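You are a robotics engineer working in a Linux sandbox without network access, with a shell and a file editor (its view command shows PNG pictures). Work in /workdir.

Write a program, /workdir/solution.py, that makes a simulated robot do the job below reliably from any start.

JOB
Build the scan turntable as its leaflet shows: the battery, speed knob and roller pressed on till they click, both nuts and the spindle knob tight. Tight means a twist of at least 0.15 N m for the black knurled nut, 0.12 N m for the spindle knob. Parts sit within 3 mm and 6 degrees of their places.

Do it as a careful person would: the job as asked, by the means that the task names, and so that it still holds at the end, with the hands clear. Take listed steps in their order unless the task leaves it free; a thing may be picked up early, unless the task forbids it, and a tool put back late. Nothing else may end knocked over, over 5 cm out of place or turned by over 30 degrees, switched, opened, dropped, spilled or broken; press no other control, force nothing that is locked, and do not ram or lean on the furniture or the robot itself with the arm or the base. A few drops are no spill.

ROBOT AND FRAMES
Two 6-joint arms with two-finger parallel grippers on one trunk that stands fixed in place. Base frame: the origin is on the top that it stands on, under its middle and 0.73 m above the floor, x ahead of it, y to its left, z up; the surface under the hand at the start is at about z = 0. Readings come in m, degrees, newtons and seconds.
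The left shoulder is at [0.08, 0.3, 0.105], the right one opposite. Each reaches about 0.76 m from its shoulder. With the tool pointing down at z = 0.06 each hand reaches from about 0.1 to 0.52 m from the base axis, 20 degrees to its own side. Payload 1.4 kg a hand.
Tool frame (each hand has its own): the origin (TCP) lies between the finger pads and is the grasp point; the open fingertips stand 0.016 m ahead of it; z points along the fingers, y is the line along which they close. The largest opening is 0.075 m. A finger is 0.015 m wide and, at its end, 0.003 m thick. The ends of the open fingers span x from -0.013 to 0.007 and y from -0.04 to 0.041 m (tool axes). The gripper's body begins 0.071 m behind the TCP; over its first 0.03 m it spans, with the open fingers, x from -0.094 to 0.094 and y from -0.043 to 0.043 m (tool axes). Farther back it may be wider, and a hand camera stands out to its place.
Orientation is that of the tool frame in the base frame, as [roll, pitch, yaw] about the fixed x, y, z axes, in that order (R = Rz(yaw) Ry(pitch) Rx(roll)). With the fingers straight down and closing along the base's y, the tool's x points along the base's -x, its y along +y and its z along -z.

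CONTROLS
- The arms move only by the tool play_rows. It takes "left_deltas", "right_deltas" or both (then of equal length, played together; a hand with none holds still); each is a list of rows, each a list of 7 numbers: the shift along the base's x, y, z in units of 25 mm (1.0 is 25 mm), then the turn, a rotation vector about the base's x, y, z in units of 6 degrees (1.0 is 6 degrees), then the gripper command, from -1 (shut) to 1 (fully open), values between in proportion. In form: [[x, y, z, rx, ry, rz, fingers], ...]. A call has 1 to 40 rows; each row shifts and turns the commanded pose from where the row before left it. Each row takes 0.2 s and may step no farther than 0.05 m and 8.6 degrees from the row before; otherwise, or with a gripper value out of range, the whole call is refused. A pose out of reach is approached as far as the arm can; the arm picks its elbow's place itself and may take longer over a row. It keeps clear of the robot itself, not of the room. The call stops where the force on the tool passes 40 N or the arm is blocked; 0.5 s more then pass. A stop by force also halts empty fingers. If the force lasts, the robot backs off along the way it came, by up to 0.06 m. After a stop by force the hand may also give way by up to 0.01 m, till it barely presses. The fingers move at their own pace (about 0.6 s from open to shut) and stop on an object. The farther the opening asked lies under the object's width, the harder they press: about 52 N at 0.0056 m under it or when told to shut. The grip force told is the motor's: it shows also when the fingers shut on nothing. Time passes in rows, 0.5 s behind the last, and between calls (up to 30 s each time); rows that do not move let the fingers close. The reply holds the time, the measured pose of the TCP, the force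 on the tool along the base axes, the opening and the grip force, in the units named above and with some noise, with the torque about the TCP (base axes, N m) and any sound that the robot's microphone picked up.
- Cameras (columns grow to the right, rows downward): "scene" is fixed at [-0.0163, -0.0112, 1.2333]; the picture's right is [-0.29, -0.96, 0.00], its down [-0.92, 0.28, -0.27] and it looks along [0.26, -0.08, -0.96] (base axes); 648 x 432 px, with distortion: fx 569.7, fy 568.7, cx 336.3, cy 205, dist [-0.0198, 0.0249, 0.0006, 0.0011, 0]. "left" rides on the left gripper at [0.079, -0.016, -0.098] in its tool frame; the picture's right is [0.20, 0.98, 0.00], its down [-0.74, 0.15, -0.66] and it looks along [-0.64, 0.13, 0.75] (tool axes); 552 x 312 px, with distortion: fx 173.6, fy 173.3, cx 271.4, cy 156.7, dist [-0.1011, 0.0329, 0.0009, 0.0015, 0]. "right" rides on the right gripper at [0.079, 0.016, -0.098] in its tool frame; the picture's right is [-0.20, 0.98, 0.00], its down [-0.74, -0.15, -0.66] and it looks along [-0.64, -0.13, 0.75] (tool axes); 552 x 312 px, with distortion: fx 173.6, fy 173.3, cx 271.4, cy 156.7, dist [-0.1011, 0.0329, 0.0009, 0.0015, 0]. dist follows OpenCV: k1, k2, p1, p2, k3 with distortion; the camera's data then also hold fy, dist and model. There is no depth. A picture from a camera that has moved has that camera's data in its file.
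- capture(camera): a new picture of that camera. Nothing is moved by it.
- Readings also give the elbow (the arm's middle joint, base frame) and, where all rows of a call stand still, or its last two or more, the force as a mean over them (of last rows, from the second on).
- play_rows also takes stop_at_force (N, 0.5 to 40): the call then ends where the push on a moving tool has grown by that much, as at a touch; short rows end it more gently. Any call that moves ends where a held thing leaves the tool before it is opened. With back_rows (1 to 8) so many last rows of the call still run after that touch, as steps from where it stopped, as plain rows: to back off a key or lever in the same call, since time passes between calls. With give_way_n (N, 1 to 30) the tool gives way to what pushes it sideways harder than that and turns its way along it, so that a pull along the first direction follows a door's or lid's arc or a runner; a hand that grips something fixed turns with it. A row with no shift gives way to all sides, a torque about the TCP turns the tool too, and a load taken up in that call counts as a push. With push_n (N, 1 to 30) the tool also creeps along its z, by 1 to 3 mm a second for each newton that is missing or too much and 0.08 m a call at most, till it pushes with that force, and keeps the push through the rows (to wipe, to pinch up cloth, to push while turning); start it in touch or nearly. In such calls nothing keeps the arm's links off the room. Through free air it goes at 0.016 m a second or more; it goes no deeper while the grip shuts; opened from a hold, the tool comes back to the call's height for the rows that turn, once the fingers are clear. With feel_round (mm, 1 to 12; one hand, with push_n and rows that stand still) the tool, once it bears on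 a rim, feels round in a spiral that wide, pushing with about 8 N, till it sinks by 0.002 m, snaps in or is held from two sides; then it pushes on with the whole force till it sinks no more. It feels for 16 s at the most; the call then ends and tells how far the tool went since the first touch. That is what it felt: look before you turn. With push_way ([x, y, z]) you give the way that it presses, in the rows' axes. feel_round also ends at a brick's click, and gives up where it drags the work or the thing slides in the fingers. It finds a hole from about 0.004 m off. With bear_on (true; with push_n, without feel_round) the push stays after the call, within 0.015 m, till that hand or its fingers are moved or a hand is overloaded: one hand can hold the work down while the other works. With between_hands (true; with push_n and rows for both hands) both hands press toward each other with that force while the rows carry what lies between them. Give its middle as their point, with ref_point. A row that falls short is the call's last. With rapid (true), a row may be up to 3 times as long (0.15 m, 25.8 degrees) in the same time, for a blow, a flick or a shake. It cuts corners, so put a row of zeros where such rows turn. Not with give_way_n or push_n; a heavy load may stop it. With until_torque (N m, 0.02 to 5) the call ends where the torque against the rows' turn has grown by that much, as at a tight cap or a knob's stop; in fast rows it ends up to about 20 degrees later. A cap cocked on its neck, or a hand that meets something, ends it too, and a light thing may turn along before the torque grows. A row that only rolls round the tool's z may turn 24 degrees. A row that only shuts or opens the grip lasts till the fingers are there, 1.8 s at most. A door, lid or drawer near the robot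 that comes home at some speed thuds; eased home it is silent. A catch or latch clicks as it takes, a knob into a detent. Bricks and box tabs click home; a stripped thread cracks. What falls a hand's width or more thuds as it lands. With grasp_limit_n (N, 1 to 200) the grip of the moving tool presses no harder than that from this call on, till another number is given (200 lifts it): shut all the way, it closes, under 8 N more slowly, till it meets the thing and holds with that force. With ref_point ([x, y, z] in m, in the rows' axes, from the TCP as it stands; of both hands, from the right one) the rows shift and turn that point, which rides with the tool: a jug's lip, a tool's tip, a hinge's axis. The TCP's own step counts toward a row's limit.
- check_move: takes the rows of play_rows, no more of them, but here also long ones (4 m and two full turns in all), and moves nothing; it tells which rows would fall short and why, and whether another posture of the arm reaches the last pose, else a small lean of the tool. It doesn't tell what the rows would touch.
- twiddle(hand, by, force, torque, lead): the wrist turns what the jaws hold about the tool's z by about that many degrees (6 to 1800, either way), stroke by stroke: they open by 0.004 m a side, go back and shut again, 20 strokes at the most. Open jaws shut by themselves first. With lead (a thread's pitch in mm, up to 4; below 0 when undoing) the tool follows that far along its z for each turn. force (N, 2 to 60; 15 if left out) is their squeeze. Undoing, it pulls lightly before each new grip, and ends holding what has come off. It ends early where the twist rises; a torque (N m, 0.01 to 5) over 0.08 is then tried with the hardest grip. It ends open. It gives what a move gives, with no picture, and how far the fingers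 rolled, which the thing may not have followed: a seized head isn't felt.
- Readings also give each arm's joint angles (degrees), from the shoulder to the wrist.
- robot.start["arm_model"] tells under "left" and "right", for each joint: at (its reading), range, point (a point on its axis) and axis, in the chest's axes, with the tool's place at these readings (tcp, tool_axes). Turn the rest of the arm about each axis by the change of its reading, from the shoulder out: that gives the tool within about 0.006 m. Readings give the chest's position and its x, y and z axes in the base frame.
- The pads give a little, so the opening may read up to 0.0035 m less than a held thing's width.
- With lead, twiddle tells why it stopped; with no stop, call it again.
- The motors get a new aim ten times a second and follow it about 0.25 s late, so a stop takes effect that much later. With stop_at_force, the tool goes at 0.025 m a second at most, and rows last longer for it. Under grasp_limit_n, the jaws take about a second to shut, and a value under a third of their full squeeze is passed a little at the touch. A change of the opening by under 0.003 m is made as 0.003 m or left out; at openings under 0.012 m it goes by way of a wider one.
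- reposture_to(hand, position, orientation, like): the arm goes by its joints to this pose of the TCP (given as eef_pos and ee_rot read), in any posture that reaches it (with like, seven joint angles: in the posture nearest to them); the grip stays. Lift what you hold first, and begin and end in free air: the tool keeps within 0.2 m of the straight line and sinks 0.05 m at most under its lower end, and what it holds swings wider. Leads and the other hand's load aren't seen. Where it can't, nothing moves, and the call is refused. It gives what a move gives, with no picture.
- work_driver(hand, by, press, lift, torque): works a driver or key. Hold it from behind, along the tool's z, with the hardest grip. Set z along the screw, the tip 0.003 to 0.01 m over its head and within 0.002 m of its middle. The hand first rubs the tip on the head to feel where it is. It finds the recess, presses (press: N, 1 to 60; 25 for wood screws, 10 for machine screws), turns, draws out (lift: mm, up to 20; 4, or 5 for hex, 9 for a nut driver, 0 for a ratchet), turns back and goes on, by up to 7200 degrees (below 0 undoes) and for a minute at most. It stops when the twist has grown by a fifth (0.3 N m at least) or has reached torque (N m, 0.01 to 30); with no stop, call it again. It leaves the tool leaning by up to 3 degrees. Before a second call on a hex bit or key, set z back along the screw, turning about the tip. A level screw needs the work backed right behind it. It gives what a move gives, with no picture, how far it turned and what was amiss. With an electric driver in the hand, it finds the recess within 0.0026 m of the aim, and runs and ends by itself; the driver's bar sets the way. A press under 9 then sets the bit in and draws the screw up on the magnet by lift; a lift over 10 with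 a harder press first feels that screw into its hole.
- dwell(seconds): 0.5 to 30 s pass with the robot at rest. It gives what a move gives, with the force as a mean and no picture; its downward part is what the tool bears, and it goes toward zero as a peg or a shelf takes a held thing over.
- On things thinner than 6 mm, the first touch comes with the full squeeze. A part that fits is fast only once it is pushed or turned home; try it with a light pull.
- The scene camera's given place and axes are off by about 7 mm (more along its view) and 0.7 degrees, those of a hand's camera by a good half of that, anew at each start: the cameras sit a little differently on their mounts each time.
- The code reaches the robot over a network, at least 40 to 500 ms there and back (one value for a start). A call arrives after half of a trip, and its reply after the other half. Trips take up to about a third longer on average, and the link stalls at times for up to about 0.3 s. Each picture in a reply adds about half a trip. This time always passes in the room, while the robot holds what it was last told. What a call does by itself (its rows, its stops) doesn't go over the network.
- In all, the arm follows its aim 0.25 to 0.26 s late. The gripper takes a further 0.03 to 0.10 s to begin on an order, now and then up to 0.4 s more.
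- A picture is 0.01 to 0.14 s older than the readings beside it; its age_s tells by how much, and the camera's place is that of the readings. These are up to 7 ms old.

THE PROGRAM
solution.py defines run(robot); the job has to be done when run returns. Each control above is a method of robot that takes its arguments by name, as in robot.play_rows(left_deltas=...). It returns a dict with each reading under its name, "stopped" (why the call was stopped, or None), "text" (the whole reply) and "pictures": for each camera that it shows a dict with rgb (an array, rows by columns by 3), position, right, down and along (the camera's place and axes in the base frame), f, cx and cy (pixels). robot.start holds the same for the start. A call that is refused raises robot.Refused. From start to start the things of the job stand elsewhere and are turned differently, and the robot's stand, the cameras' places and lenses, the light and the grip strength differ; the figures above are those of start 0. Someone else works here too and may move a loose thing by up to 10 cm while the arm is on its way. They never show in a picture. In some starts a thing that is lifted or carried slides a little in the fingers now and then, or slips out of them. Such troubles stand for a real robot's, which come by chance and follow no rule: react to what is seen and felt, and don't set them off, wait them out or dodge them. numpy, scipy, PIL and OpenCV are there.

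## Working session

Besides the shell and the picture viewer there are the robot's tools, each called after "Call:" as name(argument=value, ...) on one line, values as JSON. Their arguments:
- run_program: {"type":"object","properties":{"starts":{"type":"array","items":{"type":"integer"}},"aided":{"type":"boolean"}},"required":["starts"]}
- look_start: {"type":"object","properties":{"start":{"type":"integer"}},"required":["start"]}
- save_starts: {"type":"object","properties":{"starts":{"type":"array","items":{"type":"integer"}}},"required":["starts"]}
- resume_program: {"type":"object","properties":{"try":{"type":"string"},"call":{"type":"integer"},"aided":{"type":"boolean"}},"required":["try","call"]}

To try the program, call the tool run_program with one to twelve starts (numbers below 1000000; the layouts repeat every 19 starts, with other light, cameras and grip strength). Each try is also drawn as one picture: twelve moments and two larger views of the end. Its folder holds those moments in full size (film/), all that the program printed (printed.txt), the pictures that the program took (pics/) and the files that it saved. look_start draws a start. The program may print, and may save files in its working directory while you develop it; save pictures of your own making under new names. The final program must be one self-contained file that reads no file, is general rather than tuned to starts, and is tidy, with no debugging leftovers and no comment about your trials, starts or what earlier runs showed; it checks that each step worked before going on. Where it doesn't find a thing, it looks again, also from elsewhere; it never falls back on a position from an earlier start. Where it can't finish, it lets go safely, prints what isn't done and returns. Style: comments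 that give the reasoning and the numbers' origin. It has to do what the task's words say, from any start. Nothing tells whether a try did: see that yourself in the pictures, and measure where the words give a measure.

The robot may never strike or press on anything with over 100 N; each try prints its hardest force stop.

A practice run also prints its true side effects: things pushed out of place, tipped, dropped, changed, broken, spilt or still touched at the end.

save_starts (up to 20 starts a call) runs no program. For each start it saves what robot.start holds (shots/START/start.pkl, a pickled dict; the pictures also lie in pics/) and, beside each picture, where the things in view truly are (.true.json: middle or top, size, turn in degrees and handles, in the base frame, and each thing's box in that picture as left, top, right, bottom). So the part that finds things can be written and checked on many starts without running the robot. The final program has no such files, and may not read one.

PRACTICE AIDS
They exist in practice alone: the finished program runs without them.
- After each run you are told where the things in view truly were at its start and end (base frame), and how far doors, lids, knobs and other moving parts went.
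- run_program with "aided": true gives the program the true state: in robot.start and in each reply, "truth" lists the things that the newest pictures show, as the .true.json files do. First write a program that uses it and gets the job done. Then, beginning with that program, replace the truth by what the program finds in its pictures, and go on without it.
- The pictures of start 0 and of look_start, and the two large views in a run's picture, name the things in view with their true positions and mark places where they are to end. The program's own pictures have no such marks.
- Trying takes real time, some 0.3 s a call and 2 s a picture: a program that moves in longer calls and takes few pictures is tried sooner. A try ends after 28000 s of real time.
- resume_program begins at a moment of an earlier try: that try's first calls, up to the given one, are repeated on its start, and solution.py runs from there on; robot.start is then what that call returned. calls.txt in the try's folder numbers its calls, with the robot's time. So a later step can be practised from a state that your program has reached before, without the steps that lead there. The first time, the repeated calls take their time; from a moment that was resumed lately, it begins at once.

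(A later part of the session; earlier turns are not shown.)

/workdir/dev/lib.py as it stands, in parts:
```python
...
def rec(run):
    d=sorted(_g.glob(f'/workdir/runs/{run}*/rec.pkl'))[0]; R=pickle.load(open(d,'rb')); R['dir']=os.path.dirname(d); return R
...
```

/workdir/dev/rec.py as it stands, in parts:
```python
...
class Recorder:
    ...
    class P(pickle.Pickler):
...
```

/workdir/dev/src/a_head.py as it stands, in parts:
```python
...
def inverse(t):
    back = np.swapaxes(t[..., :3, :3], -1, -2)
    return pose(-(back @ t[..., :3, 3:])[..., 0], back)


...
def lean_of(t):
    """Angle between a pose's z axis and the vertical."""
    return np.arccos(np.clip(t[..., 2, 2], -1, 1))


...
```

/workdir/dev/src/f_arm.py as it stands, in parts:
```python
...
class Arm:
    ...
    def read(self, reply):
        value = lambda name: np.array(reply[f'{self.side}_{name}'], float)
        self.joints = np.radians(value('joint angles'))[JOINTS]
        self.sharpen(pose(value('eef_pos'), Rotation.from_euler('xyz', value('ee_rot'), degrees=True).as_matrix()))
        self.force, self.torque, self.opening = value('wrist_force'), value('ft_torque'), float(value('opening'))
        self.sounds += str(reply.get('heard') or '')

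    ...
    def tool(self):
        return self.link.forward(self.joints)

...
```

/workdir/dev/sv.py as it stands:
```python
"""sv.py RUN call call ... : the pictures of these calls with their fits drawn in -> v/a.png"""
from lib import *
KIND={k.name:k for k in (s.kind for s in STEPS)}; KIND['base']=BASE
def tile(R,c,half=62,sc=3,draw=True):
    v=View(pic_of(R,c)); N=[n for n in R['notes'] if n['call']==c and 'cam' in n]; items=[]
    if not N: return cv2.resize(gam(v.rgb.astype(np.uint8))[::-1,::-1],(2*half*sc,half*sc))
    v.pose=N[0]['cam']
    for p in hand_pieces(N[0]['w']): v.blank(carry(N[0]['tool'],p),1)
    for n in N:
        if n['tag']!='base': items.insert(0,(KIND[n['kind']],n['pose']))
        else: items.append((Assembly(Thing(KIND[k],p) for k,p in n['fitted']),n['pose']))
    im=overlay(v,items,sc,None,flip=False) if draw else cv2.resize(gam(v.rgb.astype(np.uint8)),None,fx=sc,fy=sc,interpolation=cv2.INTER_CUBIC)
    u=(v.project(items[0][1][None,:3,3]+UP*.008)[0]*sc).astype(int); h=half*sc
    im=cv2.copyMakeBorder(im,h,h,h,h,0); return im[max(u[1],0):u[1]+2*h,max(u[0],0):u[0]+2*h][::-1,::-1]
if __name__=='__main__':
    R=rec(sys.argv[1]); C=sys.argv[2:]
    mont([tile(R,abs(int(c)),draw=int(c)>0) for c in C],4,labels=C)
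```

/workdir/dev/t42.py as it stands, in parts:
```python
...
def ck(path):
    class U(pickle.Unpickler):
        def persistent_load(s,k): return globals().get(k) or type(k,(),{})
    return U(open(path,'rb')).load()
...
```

Call:
run_program(starts=[2,7,12], aided=true)

```text
start 2: the program ran to its end; ended at 1482 s after 747 calls; force stops 0; side effects: none; picture: runs/023_start2/film.png
truly, at the start (base frame, m): turntable base middle [0.407, -0.095, 0.048], turned -90.0 degrees; speed controller middle [0.336, 0.227, 0.016], turned 17.0 degrees; can motor middle [0.51, -0.185, 0.02], turned -131.0 degrees; idler wheel middle [0.564, 0.163, 0.006], turned -167.0 degrees; drum wheel middle [0.421, 0.149, 0.011], turned -90.0 degrees; ball post middle [0.32, 0.079, 0.026], turned -107.0 degrees; ball post middle [0.191, -0.306, 0.026], turned 132.0 degrees; motor bridge middle [0.142, 0.015, 0.005], turned -13.0 degrees; scan platter middle [0.446, -0.308, 0.011], turned -85.0 degrees; marker peg middle [0.293, -0.233, 0.022], turned -22.0 degrees; marker peg middle [0.37, 0.067, 0.022], turned 81.0 degrees; marker peg middle [0.294, -0.174, 0.022], turned 53.0 degrees; battery pack middle [0.636, 0.218, 0.01], turned 94.0 degrees; speed knob middle [0.199, 0.002, 0.008], turned -26.0 degrees; drive roller middle [0.202, -0.068, 0.007], turned -123.0 degrees; black knurled nut middle [0.317, 0.137, 0.008], turned 177.0 degrees
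truly, at the end (base frame, m): turntable base middle [0.407, -0.095, 0.048], turned -90.0 degrees; speed controller middle [0.373, -0.008, 0.03], turned -90.0 degrees; can motor middle [0.407, -0.066, 0.034], turned -65.0 degrees; idler wheel middle [0.407, -0.097, 0.05], turned 178.0 degrees; drum wheel middle [0.407, -0.147, 0.055], turned -86.0 degrees; ball post middle [0.448, -0.123, 0.04], turned -121.0 degrees; ball post middle [0.407, -0.195, 0.04], turned -21.0 degrees; ball post middle [0.366, -0.123, 0.04], turned -61.0 degrees; motor bridge middle [0.408, -0.066, 0.063], turned -90.0 degrees; scan platter middle [0.446, -0.308, 0.011], turned -85.0 degrees; marker peg middle [0.293, -0.233, 0.022], turned -22.0 degrees; marker peg middle [0.37, 0.067, 0.022], turned 81.0 degrees; marker peg middle [0.294, -0.174, 0.022], turned 53.0 degrees; battery pack middle [0.445, -0.007, 0.024], turned 91.0 degrees; speed knob middle [0.373, -0.008, 0.043], turned -26.0 degrees; black knurled nut middle [0.356, -0.049, 0.022], turned -112.0 degrees
38 ller l p1 m94; 59 tery l p3; 87 otor r p5 m80; 114 knob l p1; Trying anew: the roller does not go into its place.
Trying anew: the roller does not go into its place.
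144 ller rrr p102; [457 1032] route lacks 8
445 dler l p1 m81; 468 drum r p1 m85; 499 post r p7 m83; 527 post r p1 m87; 550 post r p1 m83; 572 idge r p1 m87; Trying anew: the nut is not on its thread.
Trying anew: the nut is not on its thread.
Trying anew: the nut is not where it was seen.
Trying anew: out of reach.
Trying anew: no grip takes the nut to its place.
Trying anew: no grip takes the nut to its place.
Trying anew: no grip takes the nut to its place.
Trying anew: no grip takes the nut to its place.
Trying anew: no grip takes the nut to its place.
Trying anew: no grip takes the nut to its place.
Trying anew: no grip takes the nut to its place.
Trying anew: no grip takes the nut to its place.
598 nut rrll p5 s2 T0.05; run() | File "solution.py", line 2087, in run | for step in STEPS[s.done:LAST]: s.work(step); s.done+=1 | File "solution.py", line 2083, in work | try: super().work(step) | File "solution.py", line 2063, in work | self.persist(lambda setbacks: self.advance(step, setbacks), 12) | File "solution.py", line 2043, in persist | raise Setback('there were too many setbacks') | <run_path>.Setback: there were too many setbacks
wall 902 calls 747 sim 1431

start 7: the program ran to its end; ended at 1847 s after 751 calls; force stops 0; side effects: none; picture: runs/023_start7/film.png
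truly, at the start (base frame, m): turntable base middle [0.407, -0.059, 0.048], turned -74.0 degrees; speed controller middle [0.235, 0.144, 0.016], turned -118.0 degrees; can motor middle [0.148, 0.178, 0.02], turned -154.0 degrees; idler wheel middle [0.563, 0.253, 0.006], turned 146.0 degrees; drum wheel middle [0.467, 0.168, 0.011], turned -75.0 degrees; ball post middle [0.219, -0.101, 0.026], turned 97.0 degrees; ball post middle [0.402, -0.418, 0.026], turned 155.0 degrees; ball post middle [0.377, -0.255, 0.026], turned 178.0 degrees; motor bridge middle [0.299, 0.304, 0.005], turned 149.0 degrees; scan platter middle [0.467, -0.275, 0.011], turned -90.0 degrees; marker peg middle [0.468, -0.371, 0.022], turned -177.0 degrees; marker peg middle [0.183, -0.35, 0.022], turned -140.0 degrees; marker peg middle [0.255, -0.239, 0.022], turned -49.0 degrees; battery pack middle [0.313, 0.211, 0.01], turned 3.0 degrees; speed knob middle [0.193, -0.038, 0.008], turned -47.0 degrees; drive roller middle [0.197, 0.209, 0.007], turned 137.0 degrees
truly, at the end (base frame, m): turntable base middle [0.407, -0.059, 0.048], turned -74.0 degrees; speed controller middle [0.351, 0.016, 0.03], turned -75.0 degrees; can motor middle [0.4, -0.031, 0.034], turned -107.0 degrees; idler wheel middle [0.407, -0.06, 0.05], turned 132.0 degrees; drum wheel middle [0.421, -0.109, 0.055], turned -94.0 degrees; ball post middle [0.434, -0.155, 0.04], turned -112.0 degrees; ball post middle [0.455, -0.074, 0.04], turned -130.0 degrees; ball post middle [0.375, -0.097, 0.04], turned -152.0 degrees; motor bridge middle [0.399, -0.032, 0.063], turned -74.0 degrees; scan platter middle [0.467, -0.275, 0.011], turned -90.0 degrees; marker peg middle [0.468, -0.371, 0.022], turned -177.0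 degrees; marker peg middle [0.183, -0.35, 0.022], turned -140.0 degrees; marker peg middle [0.255, -0.239, 0.022], turned -49.0 degrees; battery pack middle [0.42, 0.036, 0.024], turned -75.0 degrees; speed knob middle [0.351, 0.016, 0.043], turned -36.0 degrees; black knurled nut middle [0.388, 0.012, 0.022], turned 56.0 degrees
38 ller l p1 m96; 58 tery l p2; 86 otor r p4 m82; 114 knob l p11; 156 ller r p1; 185 dler l p1 m84; Trying anew: the left arm cannot reach there.
208 drum ll p16 m87; 280 post r p1 m87; 301 post r p1 r1 m80; 323 post r p4 m76; 347 idge l p6 m93; Trying anew: the nut is not on its thread.
Trying anew: the nut is not on its thread.
Trying anew: the nut does not get tight.
Trying anew: the nut is not between the fingers.
Trying anew: the nut is not on its thread.
Trying anew: no grip takes the nut to its place.
Trying anew: no grip takes the nut to its place.
Trying anew: no grip takes the nut to its place.
Trying anew: no grip takes the nut to its place.
Trying anew: the nut is not where it was seen.
Trying anew: no loose nut is to be seen.
Trying anew: no loose nut is to be seen.
373 nut rlrlll p18 s32 T0.06; run() | File "solution.py", line 2087, in run | for step in STEPS[s.done:LAST]: s.work(step); s.done+=1 | File "solution.py", line 2083, in work | try: super().work(step) | File "solution.py", line 2063, in work | self.persist(lambda setbacks: self.advance(step, setbacks), 12) | File "solution.py", line 2043, in persist | raise Setback('there were too many setbacks') | <run_path>.Setback: there were too many setbacks
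wall 1016 calls 751 sim 1846

start 12: the program ran to its end; ended at 760 s after 360 calls; force stops 1, the hardest at 40 N; side effects: none; picture: runs/023_start12/film.png
truly, at the start (base frame, m): turntable base middle [0.396, -0.008, 0.048], turned -88.0 degrees; speed controller middle [0.488, 0.322, 0.016], turned 72.0 degrees; can motor middle [0.274, -0.019, 0.02], turned 1.0 degrees; idler wheel middle [0.398, 0.408, 0.006], turned 79.0 degrees; drum wheel middle [0.17, 0.075, 0.011], turned -25.0 degrees; ball post middle [0.199, -0.256, 0.026], turned 163.0 degrees; ball post middle [0.22, -0.088, 0.026], turned -120.0 degrees; ball post middle [0.157, -0.205, 0.026], turned -11.0 degrees; motor bridge middle [0.271, 0.342, 0.005], turned 155.0 degrees; scan platter middle [0.467, -0.225, 0.011], turned -90.0 degrees; marker peg middle [0.18, -0.164, 0.022], turned 115.0 degrees; marker peg middle [0.226, -0.011, 0.022], turned -87.0 degrees; marker peg middle [0.331, -0.355, 0.022], turned 169.0 degrees; battery pack middle [0.409, 0.274, 0.01], turned 82.0 degrees; speed knob middle [0.26, 0.219, 0.008], turned -170.0 degrees; drive roller middle [0.295, -0.09, 0.007], turned 44.0 degrees
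truly, at the end (base frame, m): turntable base middle [0.4, -0.004, 0.048], turned -86.0 degrees; speed controller middle [0.361, 0.081, 0.03], turned -86.0 degrees; can motor middle [0.398, 0.025, 0.034], turned -28.0 degrees; idler wheel middle [0.4, -0.005, 0.05], turned 82.0 degrees; drum wheel middle [0.403, -0.056, 0.055], turned -22.0 degrees; ball post middle [0.443, -0.029, 0.04], turned -87.0 degrees; ball post middle [0.406, -0.104, 0.04], turned -148.0 degrees; ball post middle [0.184, -0.21, 0.009], turned -63.0 degrees; motor bridge middle [0.271, 0.342, 0.005], turned 155.0 degrees; scan platter middle [0.467, -0.225, 0.011], turned -90.0 degrees; marker peg middle [0.117, -0.063, 0.007], turned -82.0 degrees; marker peg middle [0.226, -0.011, 0.022], turned -87.0 degrees; marker peg middle [0.331, -0.355, 0.022], turned 169.0 degrees; battery pack middle [0.433, 0.086, 0.024], turned -86.0 degrees; speed knob middle [0.361, 0.081, 0.043], turned -30.0 degrees; drive roller middle [0.398, 0.025, 0.05], turned 18.0 degrees
38 ller l p1 m92; 62 tery l p4; 87 otor l p1 m70; 111 knob l p1 r1; 135 ller l p11; 175 dler l p1 r1 m84; 199 drum r p1 m83; 224 post r p2 m76; Trying anew: the base is not where it was.
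[282 548] route lacks 5
Trying anew: stopped in row 2 (left hand): the force on the tool passed its limit at 40 N (the readings are from after the stop); the commanded pose is now the measured one.
[293 561] route lacks 5
Trying anew: the ball post is not where it was seen.
248 post llr p24 m84; Trying anew: no grip takes the ball post to its place.
Trying anew: no grip takes the ball post to its place.
Trying anew: no grip takes the ball post to its place.
Trying anew: no grip takes the ball post to its place.
Trying anew: no grip takes the ball post to its place.
Trying anew: no grip takes the ball post to its place.
Trying anew: no grip takes the ball post to its place.
Trying anew: no grip takes the ball post to its place.
Trying anew: no grip takes the ball post to its place.
Trying anew: no grip takes the ball post to its place.
Trying anew: no grip takes the ball post to its place.
Trying anew: no grip takes the ball post to its place.
347 post  p-1; run() | File "solution.py", line 2087, in run | for step in STEPS[s.done:LAST]: s.work(step); s.done+=1 | File "solution.py", line 2083, in work | try: super().work(step) | File "solution.py", line 2063, in work | self.persist(lambda setbacks: self.advance(step, setbacks), 12) | File "solution.py", line 2043, in persist | raise Setback('there were too many setbacks') | <run_path>.Setback: there were too many setbacks
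wall 544 calls 360 sim 702
```

```bash
cd /workdir/dev; python sh.py 023_start2 144 205 move low held base peck sink press setback | cut -c1-130; echo; python sh.py 023_start2 395 445 move low held base peck sink press setback | cut -c1-130 | tail -22
```

```text
147 move roller right 1.3 None tilt 12 [201.3 -69.1  -0.5]
151 low 0.84 [200.4 -65.7  -1.5] lean 0.1 d [0.3 0.4 0.5] [-0.1  0.  -0. ]
154 held 0.89/0.76 [198.3 -67.   14.3] lean 0.2 d [-0.9  1.9  1.2] [-0. -0.  0.] w 14.9
156 base 0.80 1245 [407.6 -95.8   0. ] [ -0.1   0.  -90. ]
158 held 0.94/0.94 [406.7 -67.8  60.2] lean 0.5 d [0.1 0.1 0.1] [-0.2  0.1 -0. ] w 14.9
158 base 0.73 1069 [406.9 -96.    0.2] [ -0.3   0.3 -90. ]
159 peck [0. 0.] [ 1.1 -0.6 57.8] h 57.8 [0.7 0.9 0.9]
160 peck [ 0.1 -0.1] [-0.4  0.8 46. ] h 46.0 [0.1 0.4 1.5]
161 sink [-0.9  3.2 45. ] h 45.0 up 12.1 [-0.2  1.1  6.7] 0
162 press [-1.1  1.1 42.2] h 42.2 up 39.8 [ 1.4  1.1 14.1] False
163 press [-1.2 -0.7 40. ] h 40.0 up 52.3 [-0.5  0.8 21.3] False
164 press [-1.7 -2.5 38.2] h 38.2 up 61.5 [-1.6  0.3 23.4] False
165 press [-1.7 -3.4 33.5] h 33.5 up 66.9 [-0.3  1.  27.1] False
167 peck [-0.   0.1] [-1.6  1.5 47.2] h 47.2 [2.3 1.6 0.6]
168 sink [-1.5  3.1 45. ] h 45.0 up 10.9 [1.3 1.6 7.2] 0
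169 press [-1.6  0.7 42. ] h 42.0 up 39.6 [-1.2 -0.3 12.8] False
170 press [-1.5 -0.4 40.5] h 40.5 up 52.9 [-0.5  0.9 20.8] False
171 press [-1.9 -2.8 38. ] h 38.0 up 60.9 [-0.3  0.  23.7] False
172 press [-2.6 -3.4 33.6] h 33.6 up 67.0 [ 1.5  1.1 28.1] False
174 peck [-0.1  0. ] [ 0.8  6.1 53.1] h 53.1 [1.9 0.5 7.9]
175 peck [ 0.  -0.1] [-0.5 -1.1 52.1] h 52.0 [0.7 0.5 7.3]
176 peck [-0.1  0.5] [-0.7 -1.5 51.9] h 52.2 [ 0.8 -0.4  7.7]
177 peck [-0.2  0.7] [-0.1 -1.  52.1] h 52.7 [1.4 0.5 7.5]
178 peck [-0.3  0.8] [ 0.1 -0.1 52.2] h 52.9 [ 1.  -0.3  7.9]
179 peck [-0.3  1.1] [-0.7  0.8 52.4] h 53.1 [0.3 1.8 6.1]
182 held 1.00/1.00 [200.4 -67.8  20.7] lean 0.4 d [0.1 0.1 0.1] [-0.1 -0.  -0. ] w 14.9
184 base 0.79 1246 [407.9 -96.3  -0.1] [ -0.1  -0.1 -90. ]
186 held 0.89/0.89 [408.6 -70.1  63.1] lean 0.4 d [ 0.1 -0.1  0.1] [-0.2  0.1 -0. ] w 14.9
186 base 0.76 1068 [408.5 -96.5   1. ] [ -0.1   0.2 -90. ]
187 peck [0. 0.] [-0.6  0.4 58.5] h 58.5 [0.5 0.7 0.7]
188 peck [-0. -0.] [-2.  -2.7 51.7] h 51.7 [1.8 0.5 8.2]
189 peck [-0.3  0.7] [-1.   2.2 50.4] h 51.2 [0.1 0.8 4.2]
190 peck [-0.3  0.8] [-1.2  1.9 50.3] h 51.7 [-0.6  1.8  3.9]
191 peck [-0.4  1.1] [-0.8  1.3 46.5] h 48.5 [-0.3  0.3  1. ]
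192 sink [-1.   1.9 44.5] h 46.5 up 11.2 [1.1 1.1 6.5] 0
193 press [-3.6  0.2 40.7] h 42.7 up 38.9 [ 1.7  1.2 15.3] False
194 press [-4.9 -2.7 38.3] h 40.3 up 52.1 [ 0.7  0.7 21.6] False
195 press [-5.5 -3.3 37.2] h 39.2 up 61.9 [ 1.2  0.7 26.1] False
196 press [-5.5 -4.1 32.8] h 34.8 up 67.2 [ 0.9  0.1 29. ] False
198 peck [-0.3  1. ] [-0.8  0.8 50.4] h 52.4 [1.3 0.6 3.3]
199 peck [-0.1  2. ] [-1.3  1.3 50.1] h 52.4 [2.5 2.2 6.9]
200 peck [-0.6  2.7] [ 0.   2.1 51.4] h 53.8 [0.  0.3 4.9]
201 peck [-1.5  3.3] [-0.6  2.7 51.3] h 53.6 [0.3 1.  6.8]
202 peck [0.1 0.8] [-0.9  1.4 45.1] h 47.2 [0.9 0.8 2.2]
203 sink [-1.7  2.2 43.6] h 45.7 up 11.6 [0.7 0.4 7.9] 0
204 press [-4.3 -0.  40.3] h 42.4 up 39.5 [ 0.   0.9 15.7] False
205 press [-5.2 -2.2 37.8] h 40.0 up 52.1 [ 0.6  1.  20.6] False

401 peck [-0.4  0.2] [ 0.5 -0.5 51.1] h 53.2 [2.  0.9 7.4]
402 peck [ 1.1 -4.5] [ 0.2 -4.1 49.7] h 51.8 [0.3 0.6 0.7]
403 peck [-1.1  0.3] [-0.3 -0.8 51.1] h 53.3 [0.9 0.7 6.8]
404 peck [-1.1  0.3] [-1.1 -0.8 51.4] h 53.5 [0.6 0.6 5. ]
405 peck [-2.  -2.3] [-2.8 -2.2 51.3] h 53.4 [-0.3 -0.5  5.2]
406 peck [-0.8  0.5] [-1.2  0.6 51.1] h 53.2 [1.4 0.5 6.7]
407 setback the roller does not go into its place
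410 held 1.00/0.83 [200.8 -54.1  24.6] lean 0.5 d [-0.4  0.   0. ] [ 0.   0.1 -0. ] w 14.9
421 move roller right 2.3 None tilt 6 [199.9 -63.6   0. ]
426 low 0.96 [200.4 -60.9  -0.9] lean 0.1 d [0.5 0.4 0.6] [-0.  0. -0.]
429 held 0.99/0.99 [200.1 -62.7  13.1] lean 0.2 d [-0.8  1.7  0.8] [ 0.  0. -0.] w 14.6
431 base 0.79 1295 [408.1 -96.4   0.2] [ -0.1  -0.  -89.9]
433 held 0.86/0.86 [407.5 -74.1  58.9] lean 0.2 d [ 0.1  0.1 -0. ] [ 0.1 -0.  -0. ] w 14.6
433 base 0.77 1012 [407.  -95.    0.2] [ -0.1   0.2 -89.7]
434 peck [0. 0.] [ 2.9 -0.6 63.3] h 63.4 [-0.2  0.4  1.3]
435 peck [-0.   0.1] [-0.3 -0.6 51.6] h 51.7 [2.3 0.9 3.5]
436 peck [0.7 0.6] [ 0.3 -0.  51.4] h 52.5 [2.3 1.6 5.5]
437 peck [0.9 0.7] [ 3.   0.3 48.9] h 50.3 [-0.9  0.6  1.1]
438 peck [0.9 0.9] [ 2.4  1.6 48. ] h 49.4 [2.8 3.2 1. ]
439 sink [ 2.5  1.8 43.7] h 45.1 up 8.8 [3.2 2.9 5.2] 0
440 press [ 1.6  1.1 41.3] h 42.7 up 38.0 [-1.7 -1.2 13.3] False
441 press [ 1.5  1.1 39.7] h 41.1 up 51.6 [-1.7 -1.  18.6] True
```

```bash
cd /workdir/dev; cat > tl.py <<'EOF'
"""tl.py RUN A B: lean of the held part (deg, about x,y,z) at each note with a position"""
from t42 import ck,glob
from lib import *
R=rec(sys.argv[1]); a,b=int(sys.argv[2]),int(sys.argv[3]); J=ck(sorted(glob.glob(R['dir']+'/ck_*.pkl'))[0]); A={x.side:x for x in J.arms}; np.set_printoptions(precision=1); grip=None; last=None
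for n in R['notes']:
    if n['tag']=='move': arm=A[n['arm']]; first=True
    if n['tag']=='held' and (first or n['pose'][2,3]<.026): grip=inverse(n['tool'])@(n['slid'] if n['match']>n['m0']+.08 else n['pose']); first=False
    if n['tag'] in sys.argv[4:] and a<=n['call']<=b:
        r=R['log'][n['call']-1][2]; arm.read(r); P=arm.tool@grip; print(n['call'],n['tag'],n['at']*1e3,'lean',np.degrees(P[:2,2]),'F',n['F'],'T',np.round(arm.torque,2).tolist(),'w %.1f'%(arm.opening*1e3),r.get('heard') or '')
EOF
python tl.py 023_start2 160 172 peck sink press;  python tl.py 023_start2 438 442 peck sink press; for r in 023_start2 023_start7 023_start12; do python - <<EOF
from lib import *
R=rec('$r'); k=None
o=[]
for n in R['notes']:
    if n['tag']=='move': k=n['kind'][-5:]+' t%.0f'%(180-np.degrees(lean_of(n['grip'])))
    if n['tag']=='press' and n['snap']: o.append('%s F%.0f'%(k,n['F'][2]))
print(o)
EOF
done
```

```text
160 peck [-0.4  0.8 46. ] lean [ 0.2 -0.7] F [0.1 0.4 1.5] T [-0.03, 0.02, -0.02] w 14.9 
161 sink [-0.9  3.2 45. ] lean [-0.1 -1.1] F [-0.2  1.1  6.7] T [-0.06, 0.06, -0.02] w 14.9 
162 press [-1.1  1.1 42.2] lean [ 0.1 -0.8] F [ 1.4  1.1 14.1] T [0.05, 0.0, -0.01] w 14.9 
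163 press [-1.2 -0.7 40. ] lean [ 0.5 -0.5] F [-0.5  0.8 21.3] T [0.06, 0.01, -0.01] w 14.9 
164 press [-1.7 -2.5 38.2] lean [ 0.9 -0.2] F [-1.6  0.3 23.4] T [0.09, 0.01, -0.02] w 14.9 
165 press [-1.7 -3.4 33.5] lean [1.4 0.1] F [-0.3  1.  27.1] T [0.08, -0.01, -0.03] w 14.9 
167 peck [-1.6  1.5 47.2] lean [-0.  -0.9] F [2.3 1.6 0.6] T [-0.05, 0.04, 0.05] w 14.9 
168 sink [-1.5  3.1 45. ] lean [-0.3 -1.2] F [1.3 1.6 7.2] T [-0.04, 0.03, 0.01] w 14.9 
169 press [-1.6  0.7 42. ] lean [ 0.3 -0.9] F [-1.2 -0.3 12.8] T [0.04, -0.04, -0.04] w 14.9 
170 press [-1.5 -0.4 40.5] lean [ 0.4 -0.6] F [-0.5  0.9 20.8] T [0.07, 0.03, 0.0] w 14.9 
171 press [-1.9 -2.8 38. ] lean [ 0.9 -0.3] F [-0.3  0.  23.7] T [0.1, -0.01, -0.05] w 14.9 
172 press [-2.6 -3.4 33.6] lean [ 1.2 -0.1] F [ 1.5  1.1 28.1] T [0.1, 0.04, 0.01] w 14.9 
438 peck [ 2.4  1.6 48. ] lean [-0.3 -0.7] F [2.8 3.2 1. ] T [-0.05, 0.03, -0.01] w 14.6 
439 sink [ 2.5  1.8 43.7] lean [-0.3 -0.7] F [3.2 2.9 5.2] T [-0.02, 0.11, 0.02] w 14.6 
440 press [ 1.6  1.1 41.3] lean [ 0.5 -0.4] F [-1.7 -1.2 13.3] T [0.05, -0.05, -0.01] w 14.6 
441 press [ 1.5  1.1 39.7] lean [ 0.7 -0.4] F [-1.7 -1.  18.6] T [0.01, -0.04, 0.01] w 14.6 snap
['ttery t30 F27', ' knob t12 F20', 'oller t6 F19']
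['ttery t12 F21', ' knob t12 F18', 'oller t18 F15']
['ttery t12 F19', ' knob t10 F18', 'oller t18 F15']
```

```bash
cd /workdir/dev; python sh.py 023_start2 144 445 move setback; python - <<'EOF'
from lib import *
R=rec('023_start2'); print([(n['call'],round(n['at'][2]*1e3,1)) for n in R['notes'] if n['tag']=='sink' and 144<n['call']<445])
for n in R['notes']:
    if n['tag']=='held' and n['call'] in(158,433) or n['tag']=='held' and 280<n['call']<310: print(n['call'],'tool x',n['tool'][:3,0],'y',n['tool'][:3,1],'z',n['tool'][:3,2],n['tool'][:3,3]*1e3)
EOF
python sv.py 023_start2 154 158 -158 186 429 433 -433 182
```

```text
147 move roller right 1.3 None tilt 12 [201.3 -69.1  -0.5]
294 setback the roller does not go into its place
308 move roller right 1.5 None tilt 12 [200.  -66.9   0. ]
407 setback the roller does not go into its place
421 move roller right 2.3 None tilt 6 [199.9 -63.6   0. ]
[(161, np.float64(45.0)), (168, np.float64(45.0)), (192, np.float64(44.5)), (203, np.float64(43.6)), (225, np.float64(44.4)), (232, np.float64(43.6)), (241, np.float64(44.4)), (252, np.float64(44.1)), (259, np.float64(44.2)), (269, np.float64(44.5)), (279, np.float64(44.5)), (287, np.float64(43.8)), (325, np.float64(43.7)), (346, np.float64(44.1)), (360, np.float64(43.4)), (379, np.float64(44.0)), (439, np.float64(43.7))]
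158 tool x [-0.24 -0.92 -0.3 ] y [-0.97  0.26  0.  ] z [ 0.07  0.29 -0.96] [405.64 -70.91  78.31]
297 tool x [-0.92  0.25 -0.3 ] y [0.26 0.97 0.  ] z [ 0.29 -0.08 -0.95] [191.2  -62.05  39.81]
433 tool x [-0.26 -0.96 -0.1 ] y [-0.97  0.26  0.01] z [ 0.02  0.1  -1.  ] [406.57 -76.83  77.45]
```

View /workdir/v/a.png

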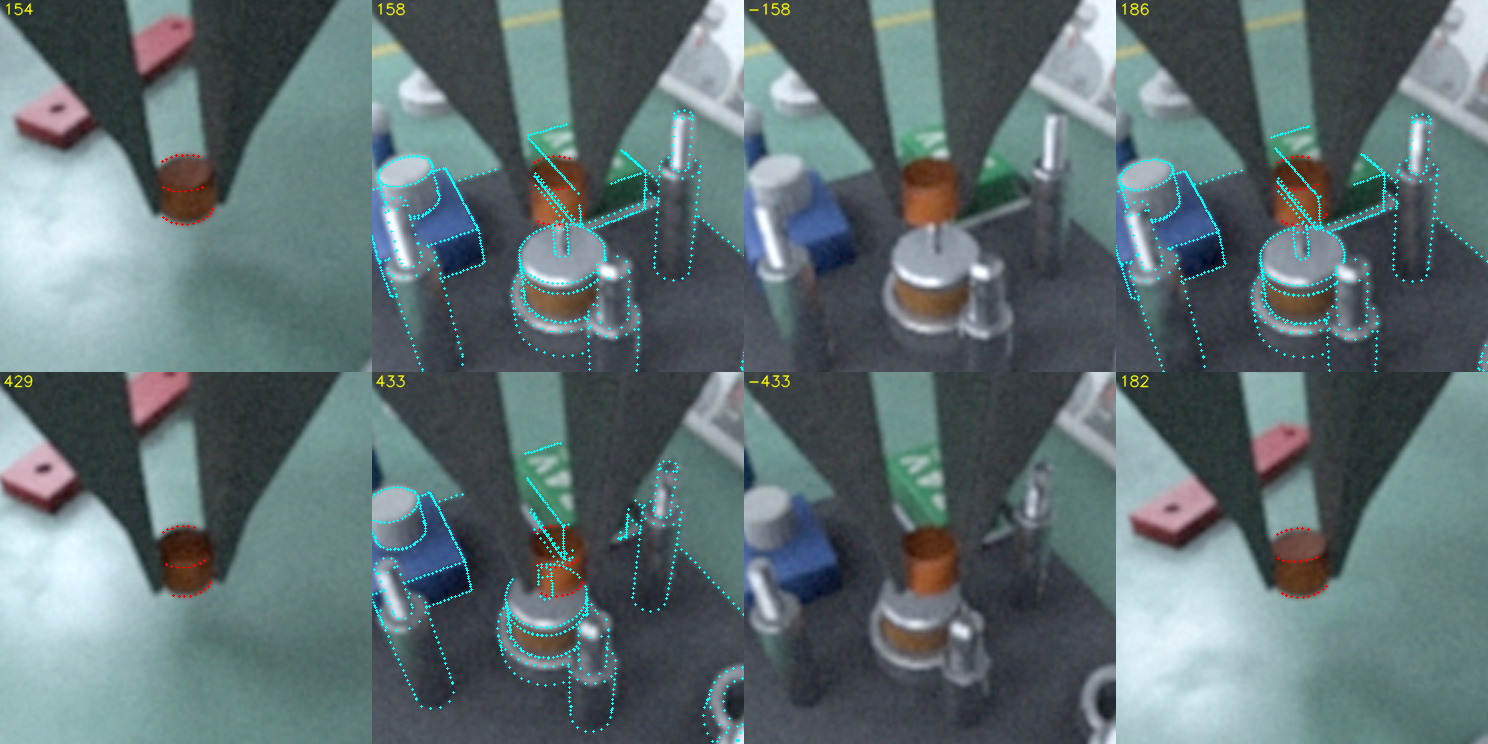

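```bash
cd /workdir/dev; python - <<'EOF'
from lib import *
for run in '023_start2','023_start7','023_start12':
  R=rec(run); o=[]
  for n in R['notes']:
    if n['tag']=='move': m=n
    if n['tag']=='low': o.append('%s %.0f/%.1f'%(m['kind'][-4:],180-np.degrees(lean_of(m['grip'])),180-np.degrees(lean_of(n['tool']))))
  print(o)
R=rec('023_start2')
for c in range(148,156):
    l=R['log'][c-1]; r=l[2]; print(c,l[0],len(l[1].get('right_deltas',[])),r.get('right_joint angles'),r.get('right_wrist_force'),r.get('right_ft_torque'),r.get('right_opening'))
EOF
```

```text
['ller 12/12.0', 'tery 30/31.0', 'otor 18/17.9', 'knob 12/11.7', 'ller 12/12.2', 'ller 12/12.1', 'ller 6/5.7', 'dler 24/24.1', 'drum 30/30.5', 'drum 30/30.5', 'post 10/10.2', 'post 12/12.3', 'post 10/10.2', 'idge 12/12.0', 'nut 18/18.2', 'nut 0/0.3']
['ller 6/6.1', 'tery 12/12.1', 'tery 12/12.6', 'otor 18/17.5', 'knob 12/11.7', 'ller 18/17.9', 'dler 18/18.0', 'drum 30/30.1', 'drum 30/30.0', 'drum 30/30.2', 'post 10/9.9', 'post 12/12.1', 'post 18/17.9', 'idge 10/9.8', 'nut 12/11.9', 'nut 18/18.3', 'nut 18/18.1', 'nut 18/18.1', 'nut 30/30.2', 'nut 36/36.5']
['ller 12/11.9', 'tery 12/12.3', 'otor 12/11.5', 'knob 10/10.1', 'ller 18/18.1', 'dler 18/18.0', 'drum 18/17.9', 'post 10/10.1', 'post 24/24.1', 'post 18/18.2']
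148 play_rows 24 [61.2, -1.1, 0.0, 113.3, 60.1, 81.5, -60.5] [2.0, 1.0, 1.0] [-0.02, 0.05, -0.04] 0.0335
149 capture 0 None None None None
150 play_rows 9 [61.6, 3.5, 0.0, 124.1, 44.7, 81.5, -60.3] [-0.4, 0.0, 2.3] [-0.01, -0.03, -0.04] 0.0335
151 capture 0 None None None None
152 play_rows 1 [61.7, 3.7, 0.0, 124.2, 44.3, 81.5, -60.2] [-0.9, -1.5, 2.1] [0.0, 0.0, 0.02] 0.0149
153 play_rows 3 [61.6, 1.8, 0.0, 122.4, 47.9, 81.3, -60.2] [-0.7, -0.5, -1.0] [0.04, -0.07, 0.04] 0.0149
154 capture 0 None None None None
155 play_rows 9 [33.9, 27.9, 0.0, 62.8, 75.2, 80.4, -42.6] [-4.3, -1.8, -2.1] [0.01, -0.04, 0.0] 0.0149
```

```bash
cd /workdir/dev; wc -l src/*; ls /workdir/runs | tail -20
```

```text
   128 src/a_head.py
   174 src/b_shapes.py
    90 src/c_kit.py
   169 src/d_view.py
   168 src/e_kin.py
   142 src/e_scan.py
   236 src/f_arm.py
    79 src/g_calib.py
   203 src/h_table.py
   113 src/i_plan.py
   264 src/j_hand.py
   309 src/k_job.py
  2075 total
009_start17
009_start4
010_start17
011_start3
012_start17
013_start3
014_start17
014_start3
015_start17
016_start17
017_start17
018_start5
019_start1
019_start6
019_start9
021_start2
022_start2
023_start12
023_start2
023_start7
```

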